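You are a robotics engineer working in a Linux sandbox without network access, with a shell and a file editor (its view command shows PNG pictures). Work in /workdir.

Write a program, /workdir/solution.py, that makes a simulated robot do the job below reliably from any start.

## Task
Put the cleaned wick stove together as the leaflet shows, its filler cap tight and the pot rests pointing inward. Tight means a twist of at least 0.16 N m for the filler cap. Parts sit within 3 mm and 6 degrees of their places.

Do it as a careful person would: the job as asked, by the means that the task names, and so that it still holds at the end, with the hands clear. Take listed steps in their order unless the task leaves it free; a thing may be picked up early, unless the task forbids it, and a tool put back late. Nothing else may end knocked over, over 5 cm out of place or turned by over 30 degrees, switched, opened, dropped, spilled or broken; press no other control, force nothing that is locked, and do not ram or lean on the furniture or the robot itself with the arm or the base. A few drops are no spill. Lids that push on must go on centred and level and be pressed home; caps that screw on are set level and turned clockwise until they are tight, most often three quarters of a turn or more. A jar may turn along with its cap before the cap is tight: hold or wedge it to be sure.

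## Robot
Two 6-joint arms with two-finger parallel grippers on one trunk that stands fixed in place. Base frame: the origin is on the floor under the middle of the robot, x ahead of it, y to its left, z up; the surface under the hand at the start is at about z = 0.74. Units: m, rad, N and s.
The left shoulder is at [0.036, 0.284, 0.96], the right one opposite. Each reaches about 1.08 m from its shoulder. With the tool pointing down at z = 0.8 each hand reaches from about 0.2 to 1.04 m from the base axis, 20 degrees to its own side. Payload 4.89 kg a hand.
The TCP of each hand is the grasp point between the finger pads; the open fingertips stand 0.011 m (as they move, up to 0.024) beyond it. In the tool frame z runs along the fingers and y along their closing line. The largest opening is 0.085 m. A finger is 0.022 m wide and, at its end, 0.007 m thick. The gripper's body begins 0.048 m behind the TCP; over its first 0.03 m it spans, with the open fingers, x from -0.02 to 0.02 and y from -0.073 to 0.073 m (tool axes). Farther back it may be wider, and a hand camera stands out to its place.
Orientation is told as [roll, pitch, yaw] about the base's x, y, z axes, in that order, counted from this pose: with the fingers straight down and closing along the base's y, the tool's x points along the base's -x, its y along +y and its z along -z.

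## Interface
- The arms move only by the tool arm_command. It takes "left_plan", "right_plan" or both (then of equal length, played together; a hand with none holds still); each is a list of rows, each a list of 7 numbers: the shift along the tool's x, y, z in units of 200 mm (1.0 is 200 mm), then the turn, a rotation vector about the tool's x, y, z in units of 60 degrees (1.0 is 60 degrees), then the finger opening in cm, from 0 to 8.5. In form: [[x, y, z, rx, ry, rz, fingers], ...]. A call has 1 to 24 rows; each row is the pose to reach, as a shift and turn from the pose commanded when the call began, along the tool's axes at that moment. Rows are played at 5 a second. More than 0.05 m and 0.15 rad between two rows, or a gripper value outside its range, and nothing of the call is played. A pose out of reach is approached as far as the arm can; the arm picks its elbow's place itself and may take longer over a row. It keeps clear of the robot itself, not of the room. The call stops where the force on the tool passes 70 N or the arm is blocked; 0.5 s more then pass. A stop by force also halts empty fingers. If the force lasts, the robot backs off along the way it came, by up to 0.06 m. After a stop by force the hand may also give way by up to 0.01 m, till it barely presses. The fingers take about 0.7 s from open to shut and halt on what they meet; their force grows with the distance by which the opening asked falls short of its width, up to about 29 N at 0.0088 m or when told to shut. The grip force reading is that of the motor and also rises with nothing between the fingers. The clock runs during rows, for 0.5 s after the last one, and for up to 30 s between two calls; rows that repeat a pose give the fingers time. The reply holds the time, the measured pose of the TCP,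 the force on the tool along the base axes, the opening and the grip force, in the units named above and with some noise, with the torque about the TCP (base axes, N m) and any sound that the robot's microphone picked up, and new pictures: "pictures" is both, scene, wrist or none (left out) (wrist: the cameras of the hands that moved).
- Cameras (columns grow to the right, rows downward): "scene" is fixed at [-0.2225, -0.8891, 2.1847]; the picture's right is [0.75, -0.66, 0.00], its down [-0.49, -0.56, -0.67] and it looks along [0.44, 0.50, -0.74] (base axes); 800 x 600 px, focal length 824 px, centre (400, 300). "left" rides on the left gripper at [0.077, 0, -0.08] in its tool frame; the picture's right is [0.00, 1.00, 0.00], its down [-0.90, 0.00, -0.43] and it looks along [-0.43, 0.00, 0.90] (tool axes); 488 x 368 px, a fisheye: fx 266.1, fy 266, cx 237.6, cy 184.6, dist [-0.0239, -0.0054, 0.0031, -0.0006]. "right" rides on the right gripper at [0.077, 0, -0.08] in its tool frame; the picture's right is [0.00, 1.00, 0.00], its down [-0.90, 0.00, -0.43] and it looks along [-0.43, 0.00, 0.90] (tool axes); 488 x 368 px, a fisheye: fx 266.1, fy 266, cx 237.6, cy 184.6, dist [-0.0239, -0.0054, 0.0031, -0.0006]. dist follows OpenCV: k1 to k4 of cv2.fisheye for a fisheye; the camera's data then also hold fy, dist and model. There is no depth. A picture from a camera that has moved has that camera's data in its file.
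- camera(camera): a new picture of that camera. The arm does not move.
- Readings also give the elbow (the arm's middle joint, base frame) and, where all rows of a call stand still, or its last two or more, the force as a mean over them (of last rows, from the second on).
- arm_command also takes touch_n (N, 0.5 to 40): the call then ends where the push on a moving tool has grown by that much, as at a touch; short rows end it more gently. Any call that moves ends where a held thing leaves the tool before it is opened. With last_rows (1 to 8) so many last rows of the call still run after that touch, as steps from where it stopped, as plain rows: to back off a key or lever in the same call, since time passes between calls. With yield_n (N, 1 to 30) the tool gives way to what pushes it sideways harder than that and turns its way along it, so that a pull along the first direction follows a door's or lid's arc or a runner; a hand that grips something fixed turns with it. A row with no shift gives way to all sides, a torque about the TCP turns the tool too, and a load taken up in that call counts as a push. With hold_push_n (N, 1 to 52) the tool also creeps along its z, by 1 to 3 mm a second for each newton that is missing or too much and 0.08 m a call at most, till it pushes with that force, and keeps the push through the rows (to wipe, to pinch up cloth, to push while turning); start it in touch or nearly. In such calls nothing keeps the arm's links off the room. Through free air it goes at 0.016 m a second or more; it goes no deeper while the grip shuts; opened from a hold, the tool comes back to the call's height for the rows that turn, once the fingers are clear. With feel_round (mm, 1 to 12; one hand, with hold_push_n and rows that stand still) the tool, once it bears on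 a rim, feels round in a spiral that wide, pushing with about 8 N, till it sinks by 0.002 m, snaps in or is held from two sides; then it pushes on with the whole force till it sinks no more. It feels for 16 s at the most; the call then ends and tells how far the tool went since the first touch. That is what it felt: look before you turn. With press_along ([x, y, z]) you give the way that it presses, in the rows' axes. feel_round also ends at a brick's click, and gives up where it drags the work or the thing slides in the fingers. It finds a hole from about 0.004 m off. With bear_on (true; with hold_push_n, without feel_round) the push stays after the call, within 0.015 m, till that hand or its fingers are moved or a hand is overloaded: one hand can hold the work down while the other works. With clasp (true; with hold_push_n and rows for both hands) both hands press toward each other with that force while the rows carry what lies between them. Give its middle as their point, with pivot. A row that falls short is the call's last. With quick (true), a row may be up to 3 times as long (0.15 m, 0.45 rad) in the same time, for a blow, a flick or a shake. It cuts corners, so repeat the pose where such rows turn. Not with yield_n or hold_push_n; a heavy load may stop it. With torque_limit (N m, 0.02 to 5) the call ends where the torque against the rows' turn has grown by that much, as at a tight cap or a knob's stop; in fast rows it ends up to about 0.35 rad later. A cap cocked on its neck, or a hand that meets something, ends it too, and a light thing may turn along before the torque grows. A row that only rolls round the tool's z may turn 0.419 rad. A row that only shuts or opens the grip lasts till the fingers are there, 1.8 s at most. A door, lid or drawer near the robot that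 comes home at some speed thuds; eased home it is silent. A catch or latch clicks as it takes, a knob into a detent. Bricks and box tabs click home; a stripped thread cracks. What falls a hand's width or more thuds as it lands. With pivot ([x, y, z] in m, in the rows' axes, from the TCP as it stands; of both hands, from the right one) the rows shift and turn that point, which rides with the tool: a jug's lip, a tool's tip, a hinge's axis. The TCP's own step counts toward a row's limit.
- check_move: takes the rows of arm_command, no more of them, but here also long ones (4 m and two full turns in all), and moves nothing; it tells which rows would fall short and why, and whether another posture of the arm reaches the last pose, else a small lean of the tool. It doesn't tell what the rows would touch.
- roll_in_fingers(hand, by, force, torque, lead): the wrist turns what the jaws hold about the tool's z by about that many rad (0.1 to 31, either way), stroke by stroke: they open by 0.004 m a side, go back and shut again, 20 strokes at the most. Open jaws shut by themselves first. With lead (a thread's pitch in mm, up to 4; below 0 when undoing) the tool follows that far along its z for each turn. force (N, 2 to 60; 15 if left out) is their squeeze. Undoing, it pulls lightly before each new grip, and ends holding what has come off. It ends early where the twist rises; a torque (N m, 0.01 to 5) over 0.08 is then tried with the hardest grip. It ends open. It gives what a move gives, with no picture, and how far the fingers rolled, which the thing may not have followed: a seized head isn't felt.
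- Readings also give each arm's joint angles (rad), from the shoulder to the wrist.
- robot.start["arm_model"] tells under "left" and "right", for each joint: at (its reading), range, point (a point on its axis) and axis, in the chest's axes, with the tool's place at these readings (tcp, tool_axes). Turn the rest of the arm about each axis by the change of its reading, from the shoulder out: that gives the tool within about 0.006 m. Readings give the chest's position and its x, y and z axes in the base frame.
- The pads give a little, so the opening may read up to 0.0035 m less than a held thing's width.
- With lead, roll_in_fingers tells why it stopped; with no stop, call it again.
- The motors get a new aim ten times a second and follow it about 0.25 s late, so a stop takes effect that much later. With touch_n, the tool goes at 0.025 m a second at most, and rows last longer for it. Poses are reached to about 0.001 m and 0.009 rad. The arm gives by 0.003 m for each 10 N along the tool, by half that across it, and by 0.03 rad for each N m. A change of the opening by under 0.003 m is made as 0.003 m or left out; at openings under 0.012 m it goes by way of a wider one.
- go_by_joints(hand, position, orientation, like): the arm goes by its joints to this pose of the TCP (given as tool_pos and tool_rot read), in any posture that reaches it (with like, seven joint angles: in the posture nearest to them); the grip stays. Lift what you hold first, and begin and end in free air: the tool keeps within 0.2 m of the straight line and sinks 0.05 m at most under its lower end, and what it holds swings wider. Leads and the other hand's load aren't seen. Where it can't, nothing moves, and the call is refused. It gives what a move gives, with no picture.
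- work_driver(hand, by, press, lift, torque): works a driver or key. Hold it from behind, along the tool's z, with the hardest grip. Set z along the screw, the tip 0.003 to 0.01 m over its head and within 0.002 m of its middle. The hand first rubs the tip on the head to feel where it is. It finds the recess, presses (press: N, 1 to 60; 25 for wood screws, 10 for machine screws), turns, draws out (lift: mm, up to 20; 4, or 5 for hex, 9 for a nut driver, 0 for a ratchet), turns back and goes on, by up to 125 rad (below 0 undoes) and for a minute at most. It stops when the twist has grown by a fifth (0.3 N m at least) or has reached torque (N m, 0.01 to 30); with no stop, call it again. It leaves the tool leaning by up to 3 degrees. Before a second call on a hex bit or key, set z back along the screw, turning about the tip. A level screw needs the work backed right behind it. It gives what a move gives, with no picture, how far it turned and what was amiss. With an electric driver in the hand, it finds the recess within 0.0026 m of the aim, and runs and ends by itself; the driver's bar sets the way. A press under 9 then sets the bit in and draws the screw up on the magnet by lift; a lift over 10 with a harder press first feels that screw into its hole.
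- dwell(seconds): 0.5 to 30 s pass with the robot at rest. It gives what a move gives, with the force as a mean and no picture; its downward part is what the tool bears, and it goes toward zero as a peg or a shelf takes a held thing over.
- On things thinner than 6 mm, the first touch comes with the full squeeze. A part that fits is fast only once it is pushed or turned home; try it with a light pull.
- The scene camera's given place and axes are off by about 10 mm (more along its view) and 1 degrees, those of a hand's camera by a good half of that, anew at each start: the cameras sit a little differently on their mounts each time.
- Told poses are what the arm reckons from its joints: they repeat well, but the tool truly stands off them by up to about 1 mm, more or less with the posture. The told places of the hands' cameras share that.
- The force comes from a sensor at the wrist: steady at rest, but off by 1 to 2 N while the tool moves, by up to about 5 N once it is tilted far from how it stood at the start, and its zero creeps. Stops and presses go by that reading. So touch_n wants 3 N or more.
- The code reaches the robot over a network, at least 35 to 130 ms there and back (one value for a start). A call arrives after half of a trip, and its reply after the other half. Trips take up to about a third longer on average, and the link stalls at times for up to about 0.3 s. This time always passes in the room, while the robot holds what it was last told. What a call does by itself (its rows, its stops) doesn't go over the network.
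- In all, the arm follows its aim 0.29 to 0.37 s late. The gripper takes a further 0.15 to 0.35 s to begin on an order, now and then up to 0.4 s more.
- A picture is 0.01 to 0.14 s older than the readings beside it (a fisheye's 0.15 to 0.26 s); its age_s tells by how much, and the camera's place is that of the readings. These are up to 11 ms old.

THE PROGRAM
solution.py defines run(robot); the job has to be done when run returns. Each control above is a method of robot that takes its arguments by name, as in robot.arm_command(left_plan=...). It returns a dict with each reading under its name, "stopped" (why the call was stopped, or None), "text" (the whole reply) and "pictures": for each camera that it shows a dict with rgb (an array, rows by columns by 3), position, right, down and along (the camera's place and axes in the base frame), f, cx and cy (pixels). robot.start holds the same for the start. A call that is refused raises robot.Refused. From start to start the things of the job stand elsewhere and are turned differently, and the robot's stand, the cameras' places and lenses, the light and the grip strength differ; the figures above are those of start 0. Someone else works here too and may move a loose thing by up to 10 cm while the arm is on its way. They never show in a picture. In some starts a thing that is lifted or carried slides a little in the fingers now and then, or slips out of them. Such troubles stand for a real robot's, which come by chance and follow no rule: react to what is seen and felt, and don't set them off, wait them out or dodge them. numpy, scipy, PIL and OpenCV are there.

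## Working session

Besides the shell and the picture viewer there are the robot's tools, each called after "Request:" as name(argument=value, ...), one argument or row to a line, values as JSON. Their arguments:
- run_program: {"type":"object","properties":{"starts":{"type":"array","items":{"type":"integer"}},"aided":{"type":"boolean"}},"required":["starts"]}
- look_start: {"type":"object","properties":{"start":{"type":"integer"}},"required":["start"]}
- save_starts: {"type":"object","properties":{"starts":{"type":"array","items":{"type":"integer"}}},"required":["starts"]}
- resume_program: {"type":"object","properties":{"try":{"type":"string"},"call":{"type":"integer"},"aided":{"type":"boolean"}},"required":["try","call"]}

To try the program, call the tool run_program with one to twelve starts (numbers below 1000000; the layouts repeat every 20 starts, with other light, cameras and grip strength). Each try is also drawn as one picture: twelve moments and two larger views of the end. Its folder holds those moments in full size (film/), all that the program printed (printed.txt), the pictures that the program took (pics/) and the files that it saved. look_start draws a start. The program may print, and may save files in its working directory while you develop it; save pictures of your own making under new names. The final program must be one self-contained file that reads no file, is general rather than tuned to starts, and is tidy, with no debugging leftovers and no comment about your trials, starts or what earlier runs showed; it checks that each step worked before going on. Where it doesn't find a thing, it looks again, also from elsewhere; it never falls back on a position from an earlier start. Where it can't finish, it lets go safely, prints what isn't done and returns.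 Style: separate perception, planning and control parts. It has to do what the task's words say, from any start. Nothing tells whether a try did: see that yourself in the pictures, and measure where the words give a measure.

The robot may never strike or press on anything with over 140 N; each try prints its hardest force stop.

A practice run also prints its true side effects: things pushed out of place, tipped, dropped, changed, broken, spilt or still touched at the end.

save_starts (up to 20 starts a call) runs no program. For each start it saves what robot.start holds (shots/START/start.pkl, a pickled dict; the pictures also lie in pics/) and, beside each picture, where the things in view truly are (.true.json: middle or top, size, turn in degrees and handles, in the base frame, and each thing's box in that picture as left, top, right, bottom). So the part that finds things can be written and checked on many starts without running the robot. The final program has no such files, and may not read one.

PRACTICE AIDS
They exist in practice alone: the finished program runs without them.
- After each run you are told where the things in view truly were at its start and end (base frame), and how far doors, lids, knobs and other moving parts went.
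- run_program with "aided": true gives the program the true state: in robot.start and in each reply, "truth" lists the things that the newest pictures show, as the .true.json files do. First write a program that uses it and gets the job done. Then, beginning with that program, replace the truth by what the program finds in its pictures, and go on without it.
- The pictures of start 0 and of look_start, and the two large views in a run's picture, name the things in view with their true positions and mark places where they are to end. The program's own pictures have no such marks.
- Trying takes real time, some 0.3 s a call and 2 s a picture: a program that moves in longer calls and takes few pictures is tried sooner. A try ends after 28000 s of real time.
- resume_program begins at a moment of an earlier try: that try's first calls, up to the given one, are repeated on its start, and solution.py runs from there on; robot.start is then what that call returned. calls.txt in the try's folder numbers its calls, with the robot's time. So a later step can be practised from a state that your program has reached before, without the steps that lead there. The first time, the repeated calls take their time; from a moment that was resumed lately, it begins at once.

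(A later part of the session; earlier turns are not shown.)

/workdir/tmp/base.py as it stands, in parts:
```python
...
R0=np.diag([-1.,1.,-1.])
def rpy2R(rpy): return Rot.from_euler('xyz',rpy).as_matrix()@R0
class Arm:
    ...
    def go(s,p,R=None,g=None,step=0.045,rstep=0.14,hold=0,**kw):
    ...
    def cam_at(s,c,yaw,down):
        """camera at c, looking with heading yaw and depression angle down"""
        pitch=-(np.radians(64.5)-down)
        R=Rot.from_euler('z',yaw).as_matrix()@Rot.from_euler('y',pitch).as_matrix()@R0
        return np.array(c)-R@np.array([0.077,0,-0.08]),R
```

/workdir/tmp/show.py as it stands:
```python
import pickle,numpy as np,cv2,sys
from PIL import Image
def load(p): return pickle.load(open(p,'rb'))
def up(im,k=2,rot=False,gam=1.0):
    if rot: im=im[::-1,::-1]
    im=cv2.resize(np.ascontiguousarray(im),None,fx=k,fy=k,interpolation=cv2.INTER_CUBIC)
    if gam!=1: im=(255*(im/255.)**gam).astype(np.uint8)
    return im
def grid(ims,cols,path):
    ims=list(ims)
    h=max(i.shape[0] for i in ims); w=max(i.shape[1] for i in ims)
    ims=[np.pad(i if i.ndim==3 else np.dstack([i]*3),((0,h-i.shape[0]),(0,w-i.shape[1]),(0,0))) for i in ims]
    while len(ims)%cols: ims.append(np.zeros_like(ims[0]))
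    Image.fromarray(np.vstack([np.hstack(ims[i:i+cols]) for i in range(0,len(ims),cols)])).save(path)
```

View /workdir/tmp/a.png

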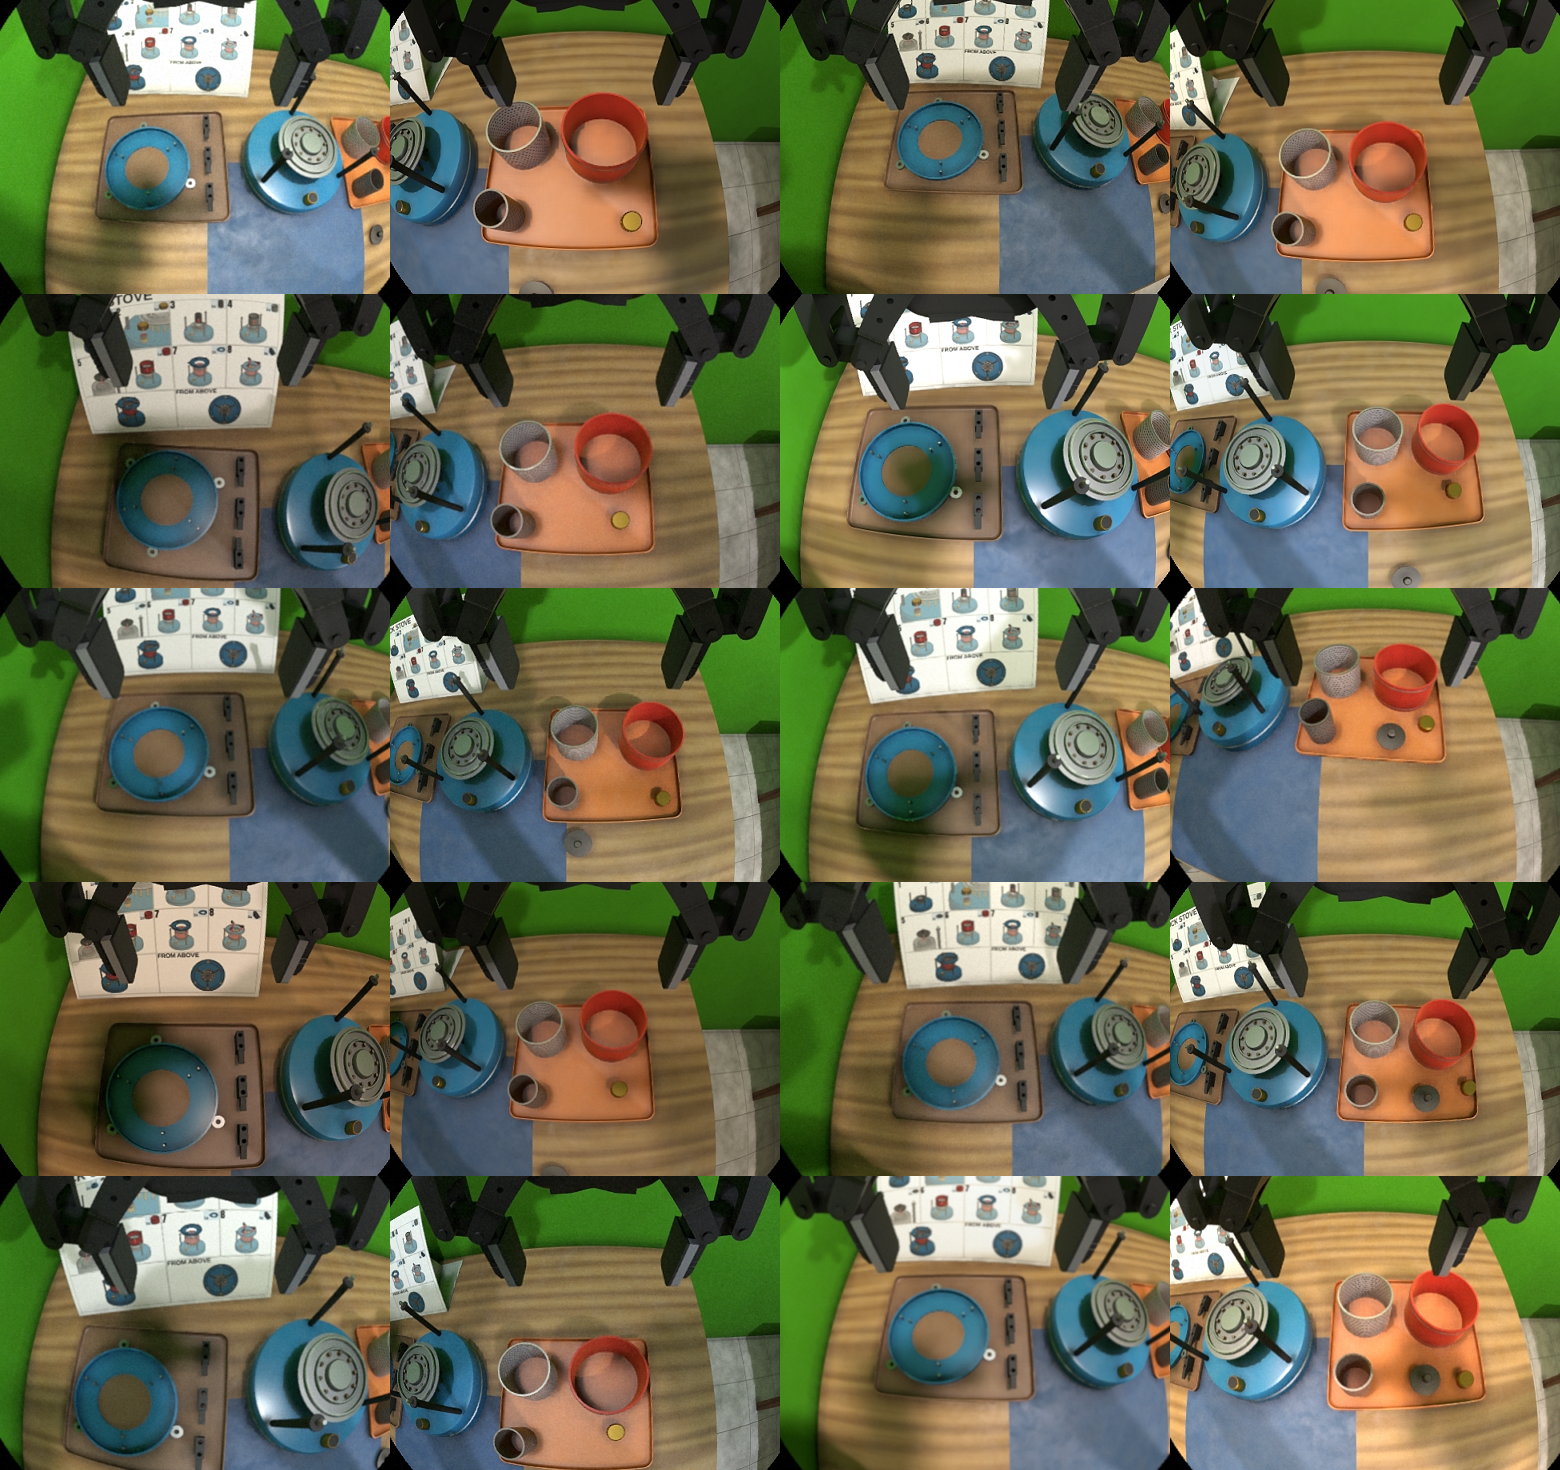

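```bash
cd /workdir; cat tmp/base.py > solution.py; cat >> solution.py <<'E'
def run(robot):
    L=Arm(robot,'left'); Rr=Arm(robot,'right')
    shots={}
    r=np.radians
    def snap(a,name):
        rep=robot.camera(camera=a.side)
        shots[name]=dict(pic=rep['pictures'][a.side],pos=a.last[a.side+'_tool_pos'],rot=a.last[a.side+'_tool_rot'],joints=a.last[a.side+'_joint angles'])
        print(name,np.round(a.p,3),shots[name]['pos'],shots[name]['rot'],shots[name]['joints'])
    def view(a,name,T,dist,yaw,down,via=None):
        d=np.array([np.cos(r(yaw))*np.cos(r(down)),np.sin(r(yaw))*np.cos(r(down)),-np.sin(r(down))])
        p,R=a.cam_at(np.array(T)-dist*d,r(yaw),r(down))
        if via is not None:
            a.go([a.p[0],a.p[1],max(via,a.p[2])]); a.go([p[0],p[1],max(via,p[2])],R)
        a.go(p,R,hold=3); snap(a,name)
    Rr.go([0.35,-0.62,1.1],R0)
    T=[0.612,0.088,0.86]
    for i,(dist,yaw,down) in enumerate([(0.25,0,64.5),(0.25,-50,64.5),(0.25,-100,64.5),(0.25,-150,64.5),(0.25,-60,85),(0.25,0,90),(0.25,50,64.5),(0.25,100,64.5),(0.3,40,40),(0.3,0,35),(0.3,-60,35)]):
        view(L,f'tank{i}',T,dist,yaw,down,1.0)
    view(L,'tank11',[0.612,0.088,0.85],0.26,0,10,1.0)
    view(L,'tank12',[0.612,0.088,0.85],0.18,0,25)
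    view(L,'tank13',[0.612,0.088,0.85],0.15,0,55)
    view(L,'tank14',[0.515,0.088,0.825],0.13,0,55)
    view(L,'tank15',[0.56,0.18,0.94],0.13,0,30,1.0)
    view(L,'tank16',[0.56,0.18,0.94],0.15,-60,64,1.0)
    T=[0.6,-0.2,0.78]
    for i,(dist,yaw,down) in enumerate([(0.25,0,64.5),(0.25,-60,64.5),(0.25,-120,64.5),(0.25,0,90),(0.25,50,64.5),(0.27,0,25)]):
        view(L,f'tray{i}',T,dist,yaw,down,1.0 if i==0 else None)
    view(L,'cap0',[0.525,-0.325,0.755],0.15,0,25,0.9)
    view(L,'cap1',[0.525,-0.325,0.755],0.15,-40,64,0.9)
    view(L,'spr0',[0.354,-0.147,0.755],0.15,-60,64,0.9)
    view(L,'spr1',[0.354,-0.147,0.755],0.15,-90,20,0.9)
    T=[0.62,0.40,0.75]
    for i,(dist,yaw,down) in enumerate([(0.2,0,64.5),(0.2,-60,64.5),(0.2,-120,64.5),(0.2,0,90),(0.2,70,64.5),(0.22,0,25)]):
        view(L,f'plate{i}',T,dist,yaw,down,1.0 if i==0 else None)
    T=[0.533,0.281,0.76]
    for i,(dist,yaw,down) in enumerate([(0.15,0,64.5),(0.15,-45,64.5),(0.15,-90,30),(0.15,0,25),(0.15,0,90)]):
        view(L,f'rest{i}',T,dist,yaw,down,0.9)
    L.go([0.5,0.3,1.1],R0)
    Rr.go([0.45,-0.2,1.1],R0)
    Rr.go([0.45,-0.12,1.1],rpy2R([0,0,-np.pi/2]))
    Rr.go([0.45,-0.12,1.1],R0)
    p,R=L.cam_at([0.5,0.16,1.13],r(-90),r(5)); L.go(p,R,hold=2); snap(L,'grip_side')
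    Rr.go([0.5,-0.08,1.1],rpy2R([0,0,np.pi/2+0.0]) ,hold=2); snap(L,'grip_back85')
    for g in [6,3,1.5,0]:
        Rr.go(Rr.p,g=g,hold=8); snap(L,f'grip_back{g}'); snap(Rr,f'own{g}'); print(Rr.last['right_grip_width'],Rr.last['right_grasp_force'])
    pickle.dump(shots,open('shots.pkl','wb'))
E
```

```text
(no output)
```

Request:
run_program(
  starts=[3],
)

```text
start 3: the program ran to its end; ended at 190 s after 147 calls; force stops 1, the hardest at 70 N; side effects: none; picture: runs/004_start3/film.png
truly, at the start (base frame, m): stove tank middle [0.612, 0.088, 0.842], turned -88.0 degrees; small burner sleeve middle [0.533, -0.12, 0.784], turned 180.0 degrees; large burner sleeve middle [0.665, -0.138, 0.784], turned 180.0 degrees; flame spreader middle [0.354, -0.147, 0.753], turned 68.0 degrees; heat shield middle [0.66, -0.282, 0.783], turned 180.0 degrees; top plate middle [0.622, 0.42, 0.752], turned -83.0 degrees; pot rest middle [0.533, 0.281, 0.757], turned -1.0 degrees; pot rest middle [0.615, 0.279, 0.757], turned -1.0 degrees; pot rest middle [0.697, 0.277, 0.757], turned -1.0 degrees; filler cap middle [0.525, -0.325, 0.752], turned 180.0 degrees; orange tray middle [0.615, -0.22, 0.747], turned -90.0 degrees; brown tray middle [0.619, 0.387, 0.747], turned -91.0 degrees; stove leaflet middle [0.901, 0.338, 0.873], turned -85.0 degrees
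truly, at the end (base frame, m): stove tank middle [0.62, 0.099, 0.842], turned -88.0 degrees; small burner sleeve middle [0.533, -0.12, 0.784], turned 180.0 degrees; large burner sleeve middle [0.665, -0.138, 0.784], turned 180.0 degrees; flame spreader middle [0.354, -0.147, 0.753], turned 68.0 degrees; heat shield middle [0.66, -0.282, 0.783], turned 180.0 degrees; top plate middle [0.622, 0.42, 0.752], turned -83.0 degrees; pot rest middle [0.533, 0.281, 0.757], turned -1.0 degrees; pot rest middle [0.615, 0.279, 0.757], turned -1.0 degrees; pot rest middle [0.697, 0.277, 0.757], turned -1.0 degrees; filler cap middle [0.525, -0.325, 0.752], turned 180.0 degrees; orange tray middle [0.615, -0.22, 0.747], turned -90.0 degrees
.6208, 0.4066, 0.8481] [-0.022, 0.018, -1.056] [-0.213, 0.384, 0.0, 1.916, 2.274, 1.581, -1.269]
plate2 [0.625 0.408 0.851] [0.6291, 0.4065, 0.8478] [-0.021, -0.008, -2.1] [-0.211, 0.4, 0.0, 1.895, 2.274, 1.58, -2.309]
plate3 [0.655 0.4   0.845] [0.6597, 0.3986, 0.841] [0.0, 0.468, -0.007] [-0.159, 0.672, 0.0, 1.408, 1.618, 1.646, -0.148]
plate4 [0.617 0.391 0.851] [0.6212, 0.3901, 0.8482] [0.023, 0.004, 1.217] [-0.183, 0.386, 0.0, 1.916, 2.279, 1.58, 1.033]
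plate5 [0.531 0.4   0.83 ] [0.5349, 0.3994, 0.8296] [0.0, -0.663, -0.007] [-0.363, 0.407, 0.0, 2.611, 3.646, 1.347, -0.295]
rest0 [0.545 0.281 0.815] [0.5485, 0.2808, 0.8144] [0.002, 0.023, -0.003] [0.012, 0.347, 0.0, 2.1, 2.423, 1.573, 0.009]
rest1 [0.542 0.272 0.815] [0.5449, 0.2712, 0.8145] [-0.014, 0.021, -0.794] [0.033, 0.346, 0.0, 2.1, 2.423, 1.576, -0.763]
rest2 [0.533 0.302 0.813] [0.5361, 0.3008, 0.8119] [-0.03, -0.604, -1.56] [-0.319, 0.351, 0.0, 2.196, 2.306, 1.011, -1.958]
rest3 [0.507 0.281 0.811] [0.5103, 0.2807, 0.8107] [0.003, -0.665, -0.01] [0.016, 0.508, 0.0, 2.588, 3.761, 1.578, 0.005]
rest4 [0.568 0.281 0.805] [0.5706, 0.2801, 0.8025] [0.002, 0.468, -0.009] [0.012, 0.578, 0.0, 1.693, 1.803, 1.571, 0.003]
grip_side [0.5   0.052 1.156] [0.5098, 0.0513, 1.1549] [-0.049, -1.04, -1.532] [0.058, -0.03, 0.0, 1.895, 1.929, 0.531, -1.468]
grip_back85 [0.5   0.052 1.156] [0.5098, 0.0513, 1.1549] [-0.049, -1.04, -1.532] [0.058, -0.03, 0.0, 1.895, 1.929, 0.531, -1.468]
grip_back6 [0.5   0.052 1.156] [0.5098, 0.0513, 1.1549] [-0.049, -1.04, -1.532] [0.058, -0.03, 0.0, 1.895, 1.929, 0.531, -1.468]
own6 [ 0.5  -0.08  1.1 ] [0.5001, -0.0801, 1.1004] [0.0, 0.002, 1.571] [0.415, 0.117, 0.0, 1.555, 1.672, 1.573, -1.155]
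0.0603 0.1
grip_back3 [0.5   0.052 1.156] [0.5098, 0.0513, 1.1549] [-0.049, -1.04, -1.532] [0.058, -0.03, 0.0, 1.895, 1.929, 0.531, -1.468]
own3 [ 0.5  -0.08  1.1 ] [0.5001, -0.0801, 1.1004] [0.0, 0.002, 1.571] [0.415, 0.117, 0.0, 1.555, 1.672, 1.573, -1.155]
0.0304 0.1
grip_back1.5 [0.5   0.052 1.156] [0.5098, 0.0513, 1.1549] [-0.049, -1.04, -1.532] [0.058, -0.03, 0.0, 1.895, 1.929, 0.531, -1.468]
own1.5 [ 0.5  -0.08  1.1 ] [0.5001, -0.0801, 1.1004] [0.0, 0.002, 1.571] [0.415, 0.117, 0.0, 1.555, 1.672, 1.573, -1.155]
0.0153 0.0
grip_back0 [0.5   0.052 1.156] [0.5098, 0.0513, 1.1549] [-0.049, -1.04, -1.532] [0.058, -0.03, 0.0, 1.895, 1.929, 0.531, -1.468]
own0 [ 0.5  -0.08  1.1 ] [0.5002, -0.0801, 1.1004] [-0.001, 0.002, 1.571] [0.415, 0.117, 0.0, 1.555, 1.672, 1.573, -1.155]
0.0 26.9
```

```bash
cd /workdir; cut -c1-110 runs/004_start3/printed.txt | head -36; python3 - <<'E'
import sys; sys.path.insert(0,'tmp')
from show import *
s=load('runs/004_start3/shots.pkl')
ims=[]
for n in list(s)[:20]:
    im=up(s[n]['pic']['rgb'],0.8,True); cv2.putText(im,n,(5,280),0,0.8,(255,255,0),2); ims.append(im)
grid(ims,5,'tmp/a.png')
E
```

```text
tank0 [0.581 0.088 1.006] [0.5812, 0.0876, 1.0059] [0.0, 0.0, 0.0] [0.349, 0.309, 0.0, 1.566, 1.874, 1.571, 0.
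tank1 [0.592 0.111 1.006] [0.5923, 0.111, 1.0058] [-0.003, -0.001, -0.874] [0.305, 0.302, 0.0, 1.574, 1.876, 1
tank2 [0.617 0.118 1.006] [0.617, 0.1186, 1.0054] [-0.001, 0.002, -1.743] [0.284, 0.346, 0.0, 1.515, 1.857, 1.
tank3 [0.639 0.103 1.006] [0.6383, 0.1037, 1.0063] [0.0, 0.003, -2.618] [0.297, 0.403, 0.0, 1.433, 1.838, 1.57
tank4 [0.623 0.069 1.007] [0.6227, 0.0694, 1.0077] [0.002, 0.356, -1.047] [0.429, 0.604, 0.0, 1.086, 1.396, 1.
tank5 [0.647 0.088 1.005] [0.6472, 0.0887, 1.0047] [-0.003, 0.447, -0.003] [0.271, 0.696, 0.0, 0.929, 1.192, 1
tank6 [0.592 0.065 1.006] [0.5921, 0.0645, 1.0059] [-0.002, 0.0, 0.874] [0.377, 0.358, 0.0, 1.497, 1.859, 1.56
tank7 [0.617 0.058 1.006] [0.6174, 0.0578, 1.0058] [0.0, 0.0, 1.747] [0.374, 0.417, 0.0, 1.414, 1.831, 1.571, 
tank8 [0.515 0.007 1.012] [0.5155, 0.0065, 1.0117] [-0.004, -0.427, 0.702] [0.679, 0.309, 0.0, 1.632, 2.03, 1.
tank9 [0.473 0.088 1.   ] [0.4725, 0.0881, 1.0002] [0.005, -0.517, -0.002] [0.543, 0.016, 0.0, 2.143, 2.611, 1
tank10 [0.542 0.209 1.   ] [0.5419, 0.2091, 1.0001] [0.0, -0.518, -1.045] [-0.065, -0.049, 0.0, 2.152, 2.351, 
tank11 [0.466 0.088 0.911] [0.4658, 0.0878, 0.9112] [0.007, -0.949, -0.004] [0.663, 0.419, 0.0, 2.386, 3.639, 
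tank12 [0.559 0.088 0.913] [0.5592, 0.0878, 0.9138] [-0.002, -0.691, 0.0] [0.482, 0.356, 0.0, 2.157, 3.145, 1.
tank13 [0.615 0.088 0.907] [0.6145, 0.0877, 0.9067] [0.004, -0.166, -0.002] [0.354, 0.421, 0.0, 1.74, 2.316, 1
tank14 [0.53  0.088 0.865] [0.5295, 0.0883, 0.8652] [0.004, -0.168, -0.002] [0.41, 0.346, 0.0, 1.988, 2.487, 1
tank15 [0.556 0.18  0.983] [0.5559, 0.1797, 0.9829] [0.0, -0.604, 0.0] [0.274, 0.073, 0.0, 2.213, 2.873, 1.726
tank16 [0.566 0.17  0.995] [0.5662, 0.17, 0.9957] [-0.002, -0.014, -1.048] [0.215, 0.188, 0.0, 1.749, 1.946, 1
tray0 [ 0.569 -0.2    0.926] [0.5691, -0.1998, 0.9259] [-0.002, 0.0, -0.002] [0.716, 0.81, 0.0, 0.979, 1.791, 
tray1 [ 0.585 -0.173  0.926] [0.5845, -0.1739, 0.9255] [0.004, 0.002, -1.049] [0.679, 0.785, 0.0, 1.026, 1.81,
tray2 [ 0.615 -0.173  0.926] [0.6149, -0.1733, 0.926] [0.002, 0.002, -2.095] [0.654, 0.84, 0.0, 0.925, 1.766, 
tray3 [ 0.635 -0.2    0.925] [0.6253, -0.1873, 0.9245] [-0.131, 0.246, -0.943] [0.644, 1.279, 0.0, 0.026, 1.03
tray4 [ 0.58  -0.223  0.926] [0.5721, -0.1591, 0.9183] [-0.232, -0.028, -0.025] [0.616, 0.654, 0.0, 1.332, 2.1
tray5 [ 0.466 -0.2    0.881] [0.5173, -0.0703, 0.8536] [-0.141, -0.879, -0.808] [0.475, 0.649, 0.0, 2.121, 3.5
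cap0 [ 0.499 -0.325  0.806] [0.4455, -0.1864, 0.7983] [-0.194, -0.876, -0.764] [0.745, 0.843, 0.0, 1.957, 3.67
cap1 [ 0.534 -0.333  0.81 ] [0.4603, -0.2163, 0.8105] [0.032, -0.237, -1.605] [0.78, 0.738, 0.0, 1.517, 2.438,
stopped stopped in row 3 (left hand): the force on the tool passed its limit at 70 N (the readings are from af
spr0 [0.497 0.031 0.804] [0.4967, 0.0312, 0.8039] [0.16, -0.199, -1.958] [0.414, 0.464, 0.0, 2.058, 2.691, 1.3
spr1 [ 0.354 -0.117  0.803] [0.354, -0.1159, 0.8062] [-0.037, -0.773, -1.553] [0.599, 0.618, 0.0, 2.215, 3.314
plate0 [0.611 0.4   0.851] [0.6151, 0.3987, 0.8482] [0.002, 0.022, -0.003] [-0.202, 0.372, 0.0, 1.936, 2.286, 
plate1 [0.615 0.408 0.851] [0.6208, 0.4066, 0.8481] [-0.022, 0.018, -1.056] [-0.213, 0.384, 0.0, 1.916, 2.274,
plate2 [0.625 0.408 0.851] [0.6291, 0.4065, 0.8478] [-0.021, -0.008, -2.1] [-0.211, 0.4, 0.0, 1.895, 2.274, 1.
plate3 [0.655 0.4   0.845] [0.6597, 0.3986, 0.841] [0.0, 0.468, -0.007] [-0.159, 0.672, 0.0, 1.408, 1.618, 1.6
plate4 [0.617 0.391 0.851] [0.6212, 0.3901, 0.8482] [0.023, 0.004, 1.217] [-0.183, 0.386, 0.0, 1.916, 2.279, 1
plate5 [0.531 0.4   0.83 ] [0.5349, 0.3994, 0.8296] [0.0, -0.663, -0.007] [-0.363, 0.407, 0.0, 2.611, 3.646, 1
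rest0 [0.545 0.281 0.815] [0.5485, 0.2808, 0.8144] [0.002, 0.023, -0.003] [0.012, 0.347, 0.0, 2.1, 2.423, 1.57
rest1 [0.542 0.272 0.815] [0.5449, 0.2712, 0.8145] [-0.014, 0.021, -0.794] [0.033, 0.346, 0.0, 2.1, 2.423, 1.5
```

View /workdir/tmp/a.png

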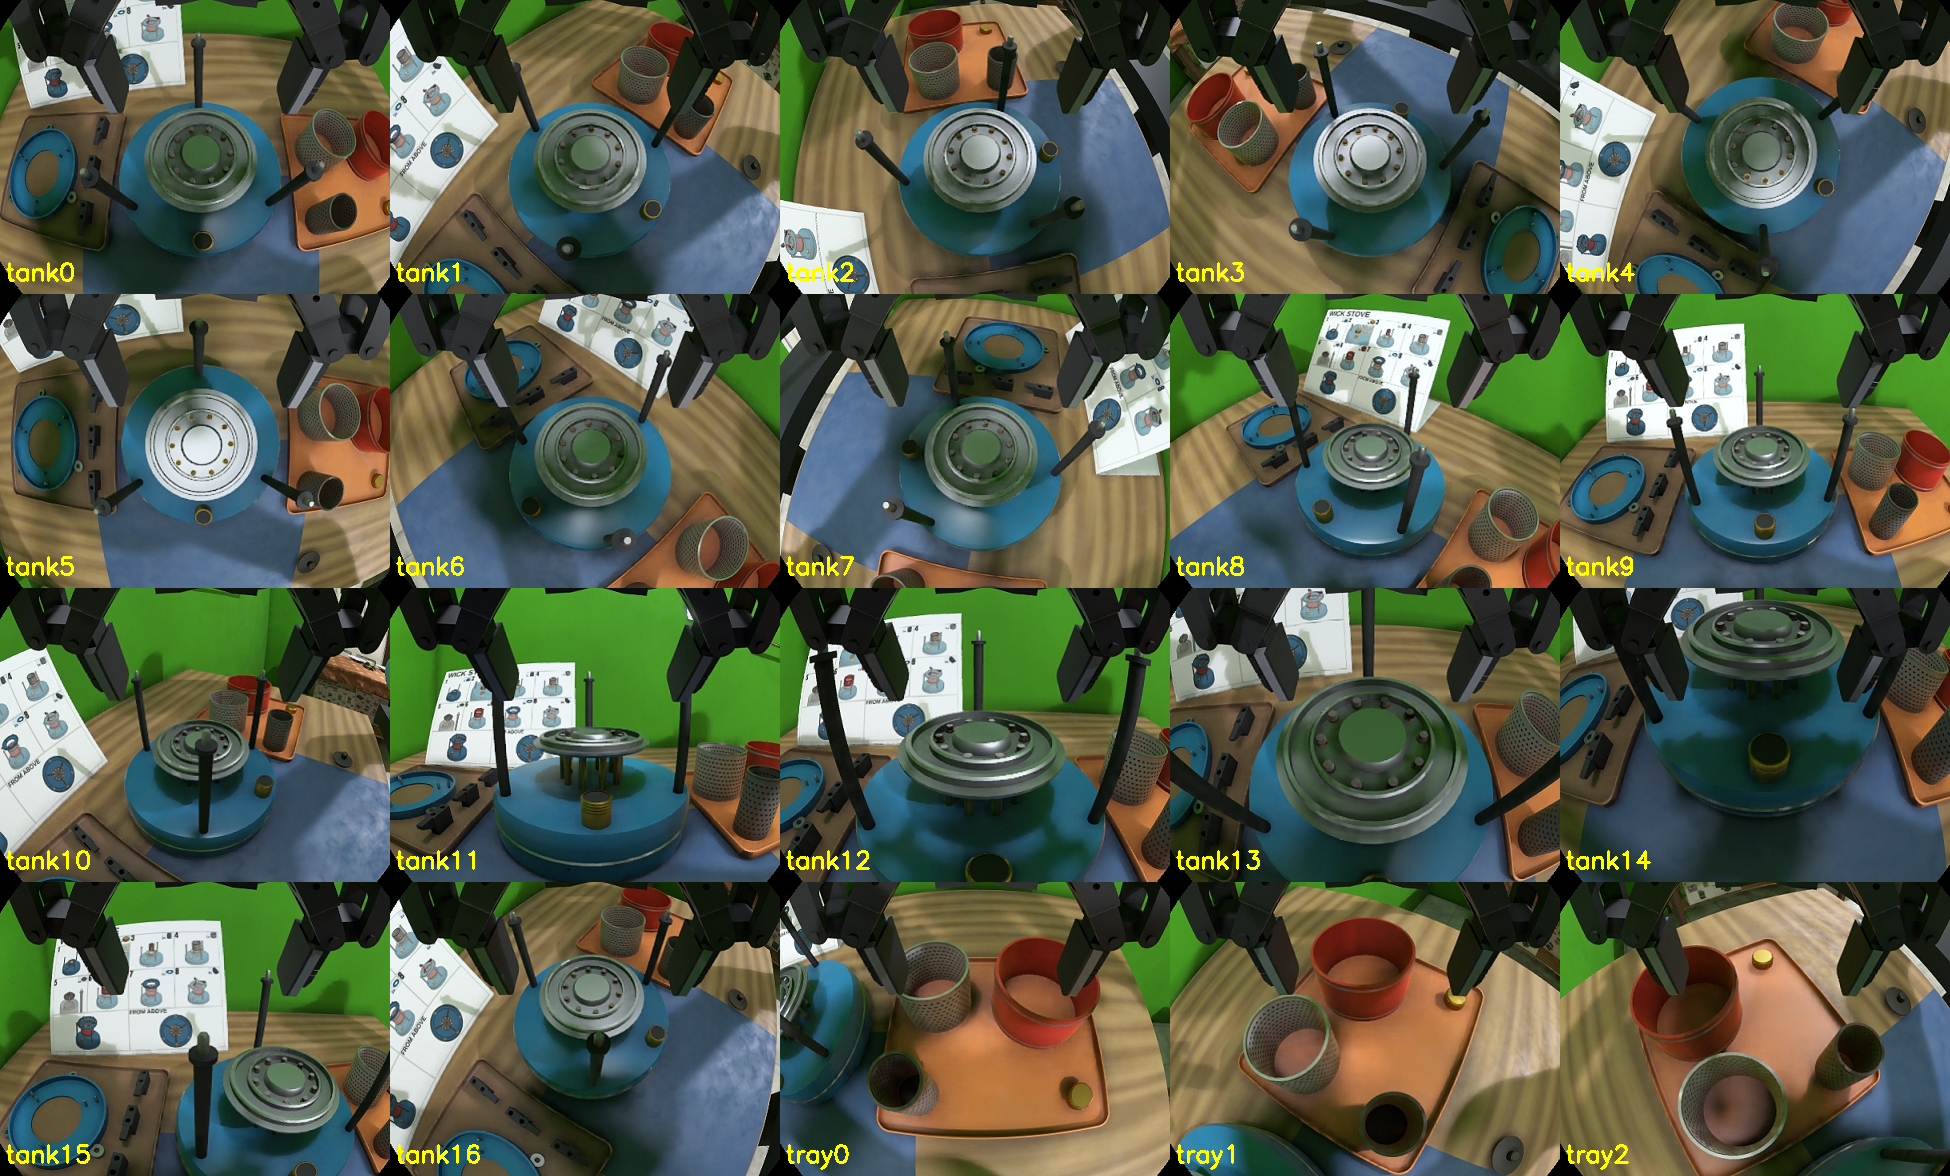

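```bash
cd /workdir; cat > tmp/geo.py <<'E'
import sys; sys.path.insert(0,'/workdir/tmp')
from show import *
from scipy.spatial.transform import Rotation as Rot
from scipy.optimize import least_squares
class Cam:
    def __init__(s,pic,mount=np.zeros(6)):
        s.pic=pic; s.rgb=pic['rgb']; R=np.array([pic['right'],pic['down'],pic['along']]).T
        u,_,vt=np.linalg.svd(R); s.R0=u@vt; s.p0=np.array(pic['position']); s.k=np.array(pic['dist']); s.f=np.array([pic['f'],pic['fy']]); s.c=np.array([pic['cx'],pic['cy']])
        s.set(mount)
    def set(s,m):
        s.p=s.p0+s.R0@m[:3]; s.R=s.R0@Rot.from_rotvec(m[3:6]).as_matrix()
    def proj(s,P):
        q=(np.asarray(P)-s.p)@s.R; r=np.hypot(q[...,0],q[...,1])+1e-12; t=np.arctan2(r,q[...,2]); t2=t*t
        td=t*(1+t2*(s.k[0]+t2*(s.k[1]+t2*(s.k[2]+t2*s.k[3]))))
        return q[...,:2]*(td/r)[...,None]*s.f+s.c
    def ray(s,uv):
        x=(np.asarray(uv,float)-s.c)/s.f; td=np.linalg.norm(x,axis=-1)+1e-12; t=td.copy()
        for _ in range(6):
            t2=t*t; t=td/(1+t2*(s.k[0]+t2*(s.k[1]+t2*(s.k[2]+t2*s.k[3]))))
        d=np.concatenate([x*(np.sin(t)/td)[...,None],np.cos(t)[...,None]],-1)
        return d@s.R.T
    def warp(s,o,ex,ey,w,h,res):
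        u,v=np.meshgrid((np.arange(w)-w/2)*res,(np.arange(h)-h/2)*res)
        P=np.array(o)+u[...,None]*np.array(ex)+v[...,None]*np.array(ey)
        uv=s.proj(P).astype(np.float32)
        return cv2.remap(s.rgb,uv[...,0],uv[...,1],cv2.INTER_CUBIC)
E
cat > tmp/ba.py <<'E'
from geo import *
import itertools
s=load('runs/004_start3/shots.pkl')
names=[n for n in s if n.startswith(('tank','tray','plate','rest'))]
cams={n:Cam(s[n]['pic']) for n in names}
sift=cv2.SIFT_create(contrastThreshold=0.015)
F={}
for n,c in cams.items():
    g=cv2.resize(cv2.cvtColor(c.rgb,cv2.COLOR_RGB2GRAY),None,fx=2,fy=2,interpolation=cv2.INTER_CUBIC)
    k,d=sift.detectAndCompute(g,None); F[n]=((np.array([x.pt for x in k])-0.25+0.5)/2-0.5,d)
pairs=[]
bf=cv2.BFMatcher()
for a,b in itertools.combinations(names,2):
    if a[:4]=='tank' and b[:4] in('plat','rest'): continue
    if np.linalg.norm(cams[a].p-cams[b].p)<0.04: continue
    m=[x for x,y in bf.knnMatch(F[a][1],F[b][1],k=2) if x.distance<0.65*y.distance]
    if len(m)<8: continue
    ua=F[a][0][[x.queryIdx for x in m]]; ub=F[b][0][[x.trainIdx for x in m]]
    ok=np.linalg.norm(ua-ub,axis=1)>4
    pairs.append((a,b,ua[ok],ub[ok]))
def res(m):
    for c in cams.values(): c.set(m); c.c=np.array([237.6,184.6])+m[6:8]; c.f=np.array([266.1,266.0])*(1+m[8])
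    out=[]
    for a,b,ua,ub in pairs:
        A,B=cams[a],cams[b]; ra,rb=A.ray(ua),B.ray(ub); t=B.p-A.p; t/=np.linalg.norm(t)
        na=np.cross(t,ra); nb=np.cross(t,rb)
        out.append(266*(na*rb).sum(1)/np.sqrt((na**2).sum(1)+(nb**2).sum(1)))
    return np.concatenate(out)
for free in (6,9):
  m=np.zeros(free)
  f=lambda m: res(np.r_[m,np.zeros(9-free)])
  for sc in (5,2,0.7,0.4):
    r=least_squares(f,m,loss='cauchy',f_scale=sc,x_scale=1e-3); m=r.x
  e=f(m); ok=abs(e)<1.2
  print(np.round(m*1000,2),len(e),ok.sum(),e[ok].std())
  if free==6: np.save('tmp/mount3L.npy',m)
E
python3 tmp/ba.py
```

```text
Still running in the background as job /tmp/bash_jobs.1000/7d28e2047c07 (pid 1152).
```

```bash
cd /workdir; cat /tmp/bash_jobs.1000/7d28e2047c07/stdout; top -bn1 | head -12
```

```text
top - 07:11:21 up 27 min,  0 users,  load average: 1.70, 1.29, 0.71
Tasks: 82 total, 2 running, 80 sleep, 0 d-sleep, 0 stopped, 0 zombie
%Cpu(s): 65.0 us,  2.5 sy,  0.0 ni, 32.5 id,  0.0 wa,  0.0 hi,  0.0 si,  0.0 st 
MiB Mem :   3984.7 total,   3595.6 free,    461.9 used,    101.1 buff/cache     
MiB Swap:      0.0 total,      0.0 free,      0.0 used.   3522.9 avail Mem 

  PID USER      PR  NI    VIRT    RES    SHR S  %CPU  %MEM     TIME+ COMMAND
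 1156 agent     20   0  774844 285620  58552 R 133.7   7.0  12:23.64 python3.13
    1 root      10 -10   65236  12956   9968 S   0.0   0.3   0:04.54 process_a+
    2 root      20   0       0      0      0 S   0.0   0.0   0:00.00 kthreadd
    3 root      20   0       0      0      0 S   0.0   0.0   0:00.00 pool_work+
    4 root       0 -20       0      0      0 I   0.0   0.0   0:00.00 kworker/R+
```

```bash
cd /workdir; kill -- -$(cat /tmp/bash_jobs.1000/7d28e2047c07/pid); python3 - <<'E'
s=open('tmp/ba.py').read()
s=s[:s.index('for free in')]+'''
print(len(pairs),sum(len(p[2]) for p in pairs),flush=True)
for free in (6,9):
  m=np.zeros(free)
  f=lambda m: res(np.r_[m,np.zeros(9-free)])
  for sc in (6,6,3,3,2,1,1,0.7,0.7,0.5,0.5,0.4,0.4,0.4,.4,.4):
    e=f(m); J=np.array([(f(m+np.eye(free)[i]*1e-5)-e)/1e-5 for i in range(free)]).T
    w=1/(1+(e/sc)**2)**2
    m=m-np.linalg.solve(J.T@(J*w[:,None]),J.T@(w*e))
  e=f(m); ok=abs(e)<1.2
  print(np.round(m*1000,2),len(e),ok.sum(),e[ok].std(),flush=True)
  if free==6: np.save('tmp/mount3L.npy',m)
'''
open('tmp/ba.py','w').write(s)
E
export OMP_NUM_THREADS=1 OPENBLAS_NUM_THREADS=1; time timeout 300 python3 tmp/ba.py
```

```text
372 13764
[ 2.54  4.08  4.57 -9.59 -4.26 -4.93] 13764 5040 0.3099151345414858
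[  2.53   4.39   3.55 -11.12  -3.99  -4.87  61.12 513.69   1.93] 13764 5044 0.31130467926183447
real	0m38.735s
user	1m0.464s
sys	0m0.609s
```

```bash
cd /workdir; cat >> tmp/geo.py <<'E'
def panel(c,o,ex,ey,w,h,res,tick=0.01,gam=0.6,label=''):
    im=c.warp(o,ex,ey,w,h,res); im=(255*(im/255.)**gam).astype(np.uint8); ov=im.copy()
    for k in range(-40,41):
        x=int(round(w/2+k*tick/res)); y=int(round(h/2+k*tick/res))
        col=(255,255,0) if k else (255,0,255)
        cv2.line(ov,(x,0),(x,h),col,1); cv2.line(ov,(0,y),(w,y),col,1)
    im=cv2.addWeighted(im,0.8,ov,0.2,0); cv2.putText(im,label,(5,20),0,0.6,(255,255,255),2); return im
E
python3 - <<'E'
import sys; sys.path.insert(0,'tmp')
from geo import *
s=load('runs/004_start3/shots.pkl'); m=np.load('tmp/mount3L.npy')
C={n:Cam(s[n]['pic'],m) for n in s}
ims=[panel(C['tank11'],[0.612,0.088,0.85],[0,-1,0],[0,0,-1],800,500,0.0002,label='tank11 z=.85'),
panel(C['tank12'],[0.612,0.088,0.85],[0,-1,0],[0,0,-1],800,500,0.0002,label='tank12'),
panel(C['tank5'],[0.612,0.088,0.85],[0,-1,0],[-1,0,0],800,800,0.0002,label='tank5'),
panel(C['tank13'],[0.612,0.088,0.85],[0,-1,0],[-1,0,0],800,800,0.0002,label='tank13')]
Image.fromarray(np.vstack([np.hstack(ims[:2]),np.hstack(ims[2:])])).save('tmp/a.png')
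E
```

```text
(no output)
```

View /workdir/tmp/a.png

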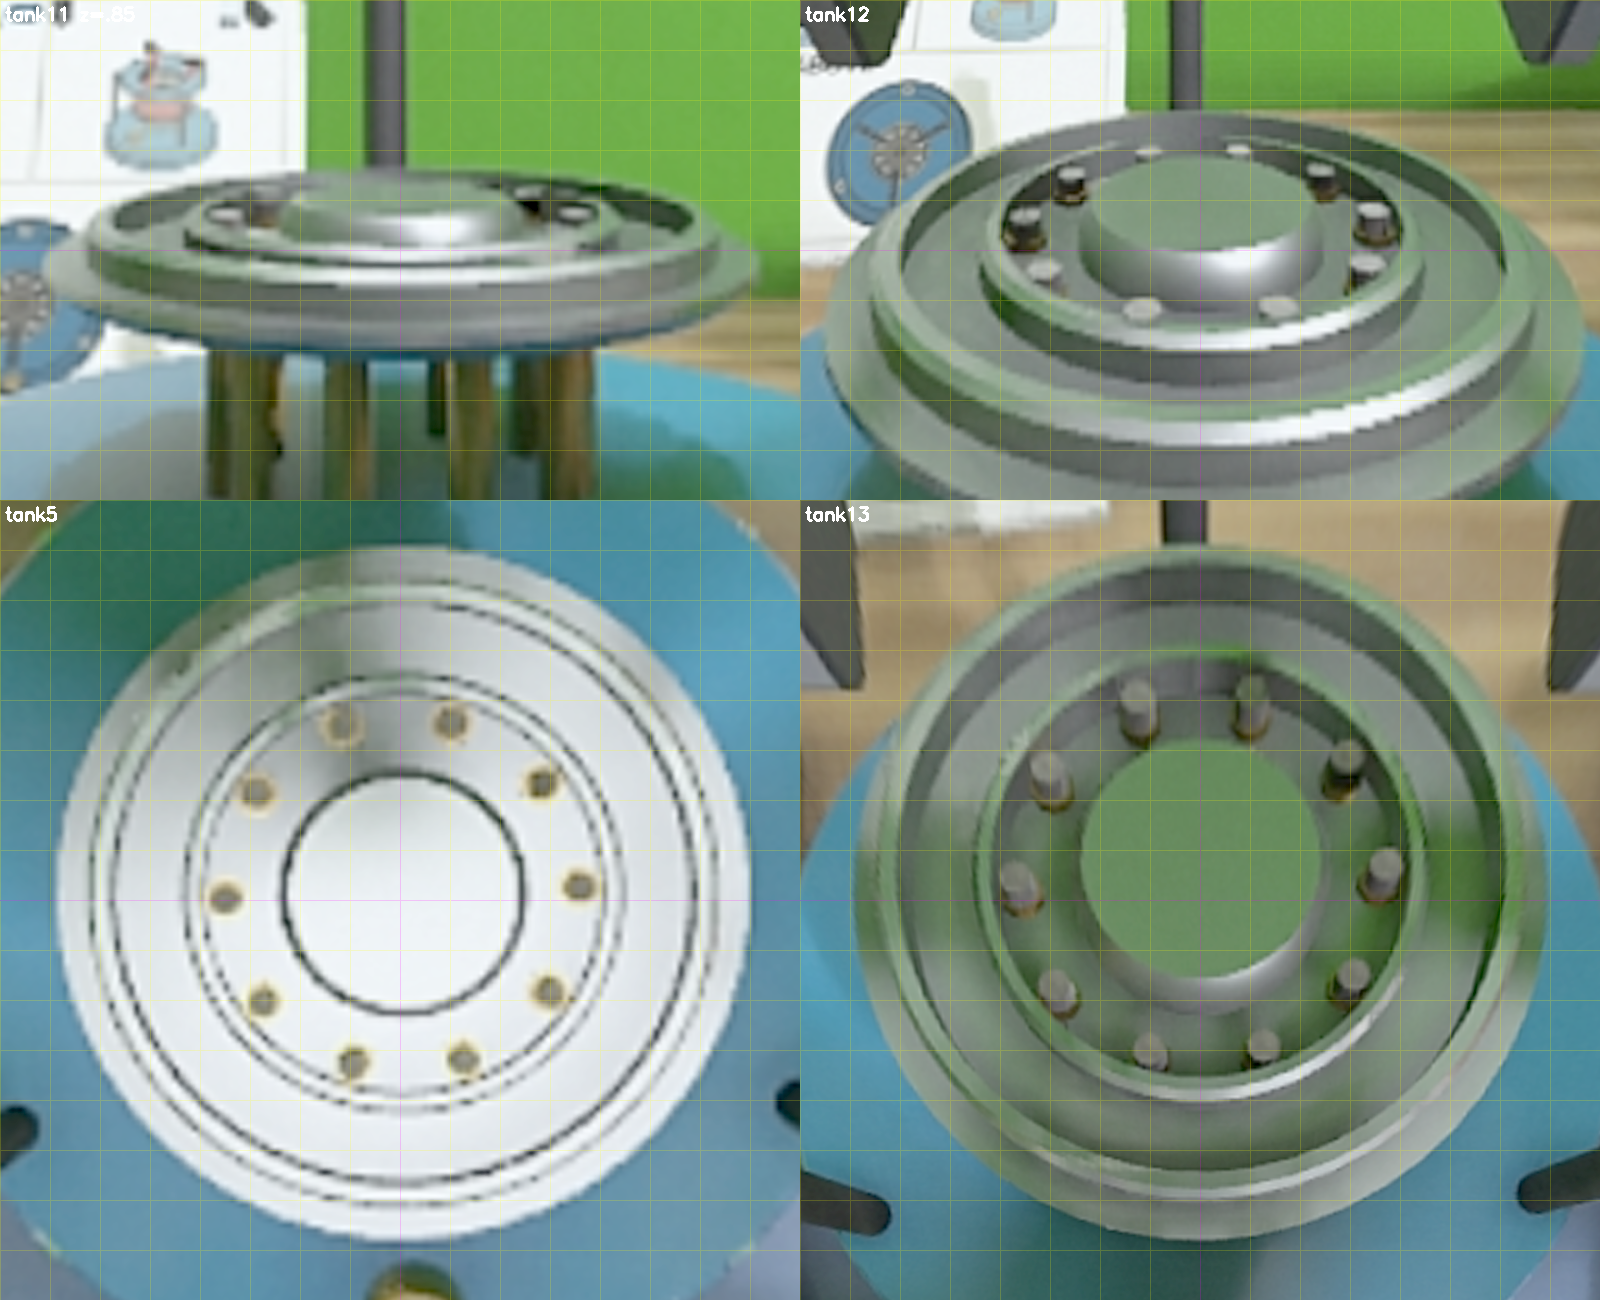

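```bash
cd /workdir; python3 - <<'E'
import sys; sys.path.insert(0,'tmp')
from geo import *
s=load('runs/004_start3/shots.pkl'); m=np.load('tmp/mount3L.npy')
C={n:Cam(s[n]['pic'],m) for n in s}
def side(n,o,w=400,h=400,res=0.00012):
    d=np.array(o)-C[n].p; el=np.degrees(np.arctan2(-d[2],np.hypot(*d[:2]))); d[2]=0; d/=np.linalg.norm(d)
    return panel(C[n],o,[d[1],-d[0],0],[0,0,-1],w,h,res,0.005,label=f'{n} z={o[2]} el{el:.0f}')
def top(n,o,w=400,h=400,res=0.00012): return panel(C[n],o,[0,-1,0],[-1,0,0],w,h,res,0.005,label=f'{n} top z={o[2]}')
c=np.array([0.6125,0.0873]); a=np.radians(2)
P=[np.r_[c+0.11*np.array([np.cos(a+k*2*np.pi/3),np.sin(a+k*2*np.pi/3)]),0.935] for k in range(3)]
N=np.r_[c-0.098*np.array([np.cos(a),np.sin(a)]),0.825]
ims=[side('tank12',P[1]),side('tank12',P[2]),side('tank15',P[1]),top('tank16',P[1]),
side('tank11',N),side('tank14',N),top('tank0',N),top('tank13',N),
side('spr1',[0.354,-0.147,0.755],res=0.00016),side('cap0',[0.525,-0.325,0.755]),top('tray0',[0.525,-0.325,0.76]),top('tray2',[0.525,-0.325,0.76])]
grid(ims,4,'tmp/a.png')
ims=[panel(C['rest2'],[0.533,0.288,0.76],[-1,0,0],[0,0,-1],600,400,0.00012,0.005,label='rest2 y=.288 z=.76'),
top('rest4',[0.533,0.281,0.77],600,600),side('rest3',[0.51,0.281,0.76],600,400),
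top('plate3',[0.617,0.42,0.76],600,600,0.0004),top('rest0',[0.577,0.32,0.749],600,600),top('plate0',[0.55,0.412,0.757],600,600)]
grid(ims,3,'tmp/b.png')
E
```

```text
(no output)
```

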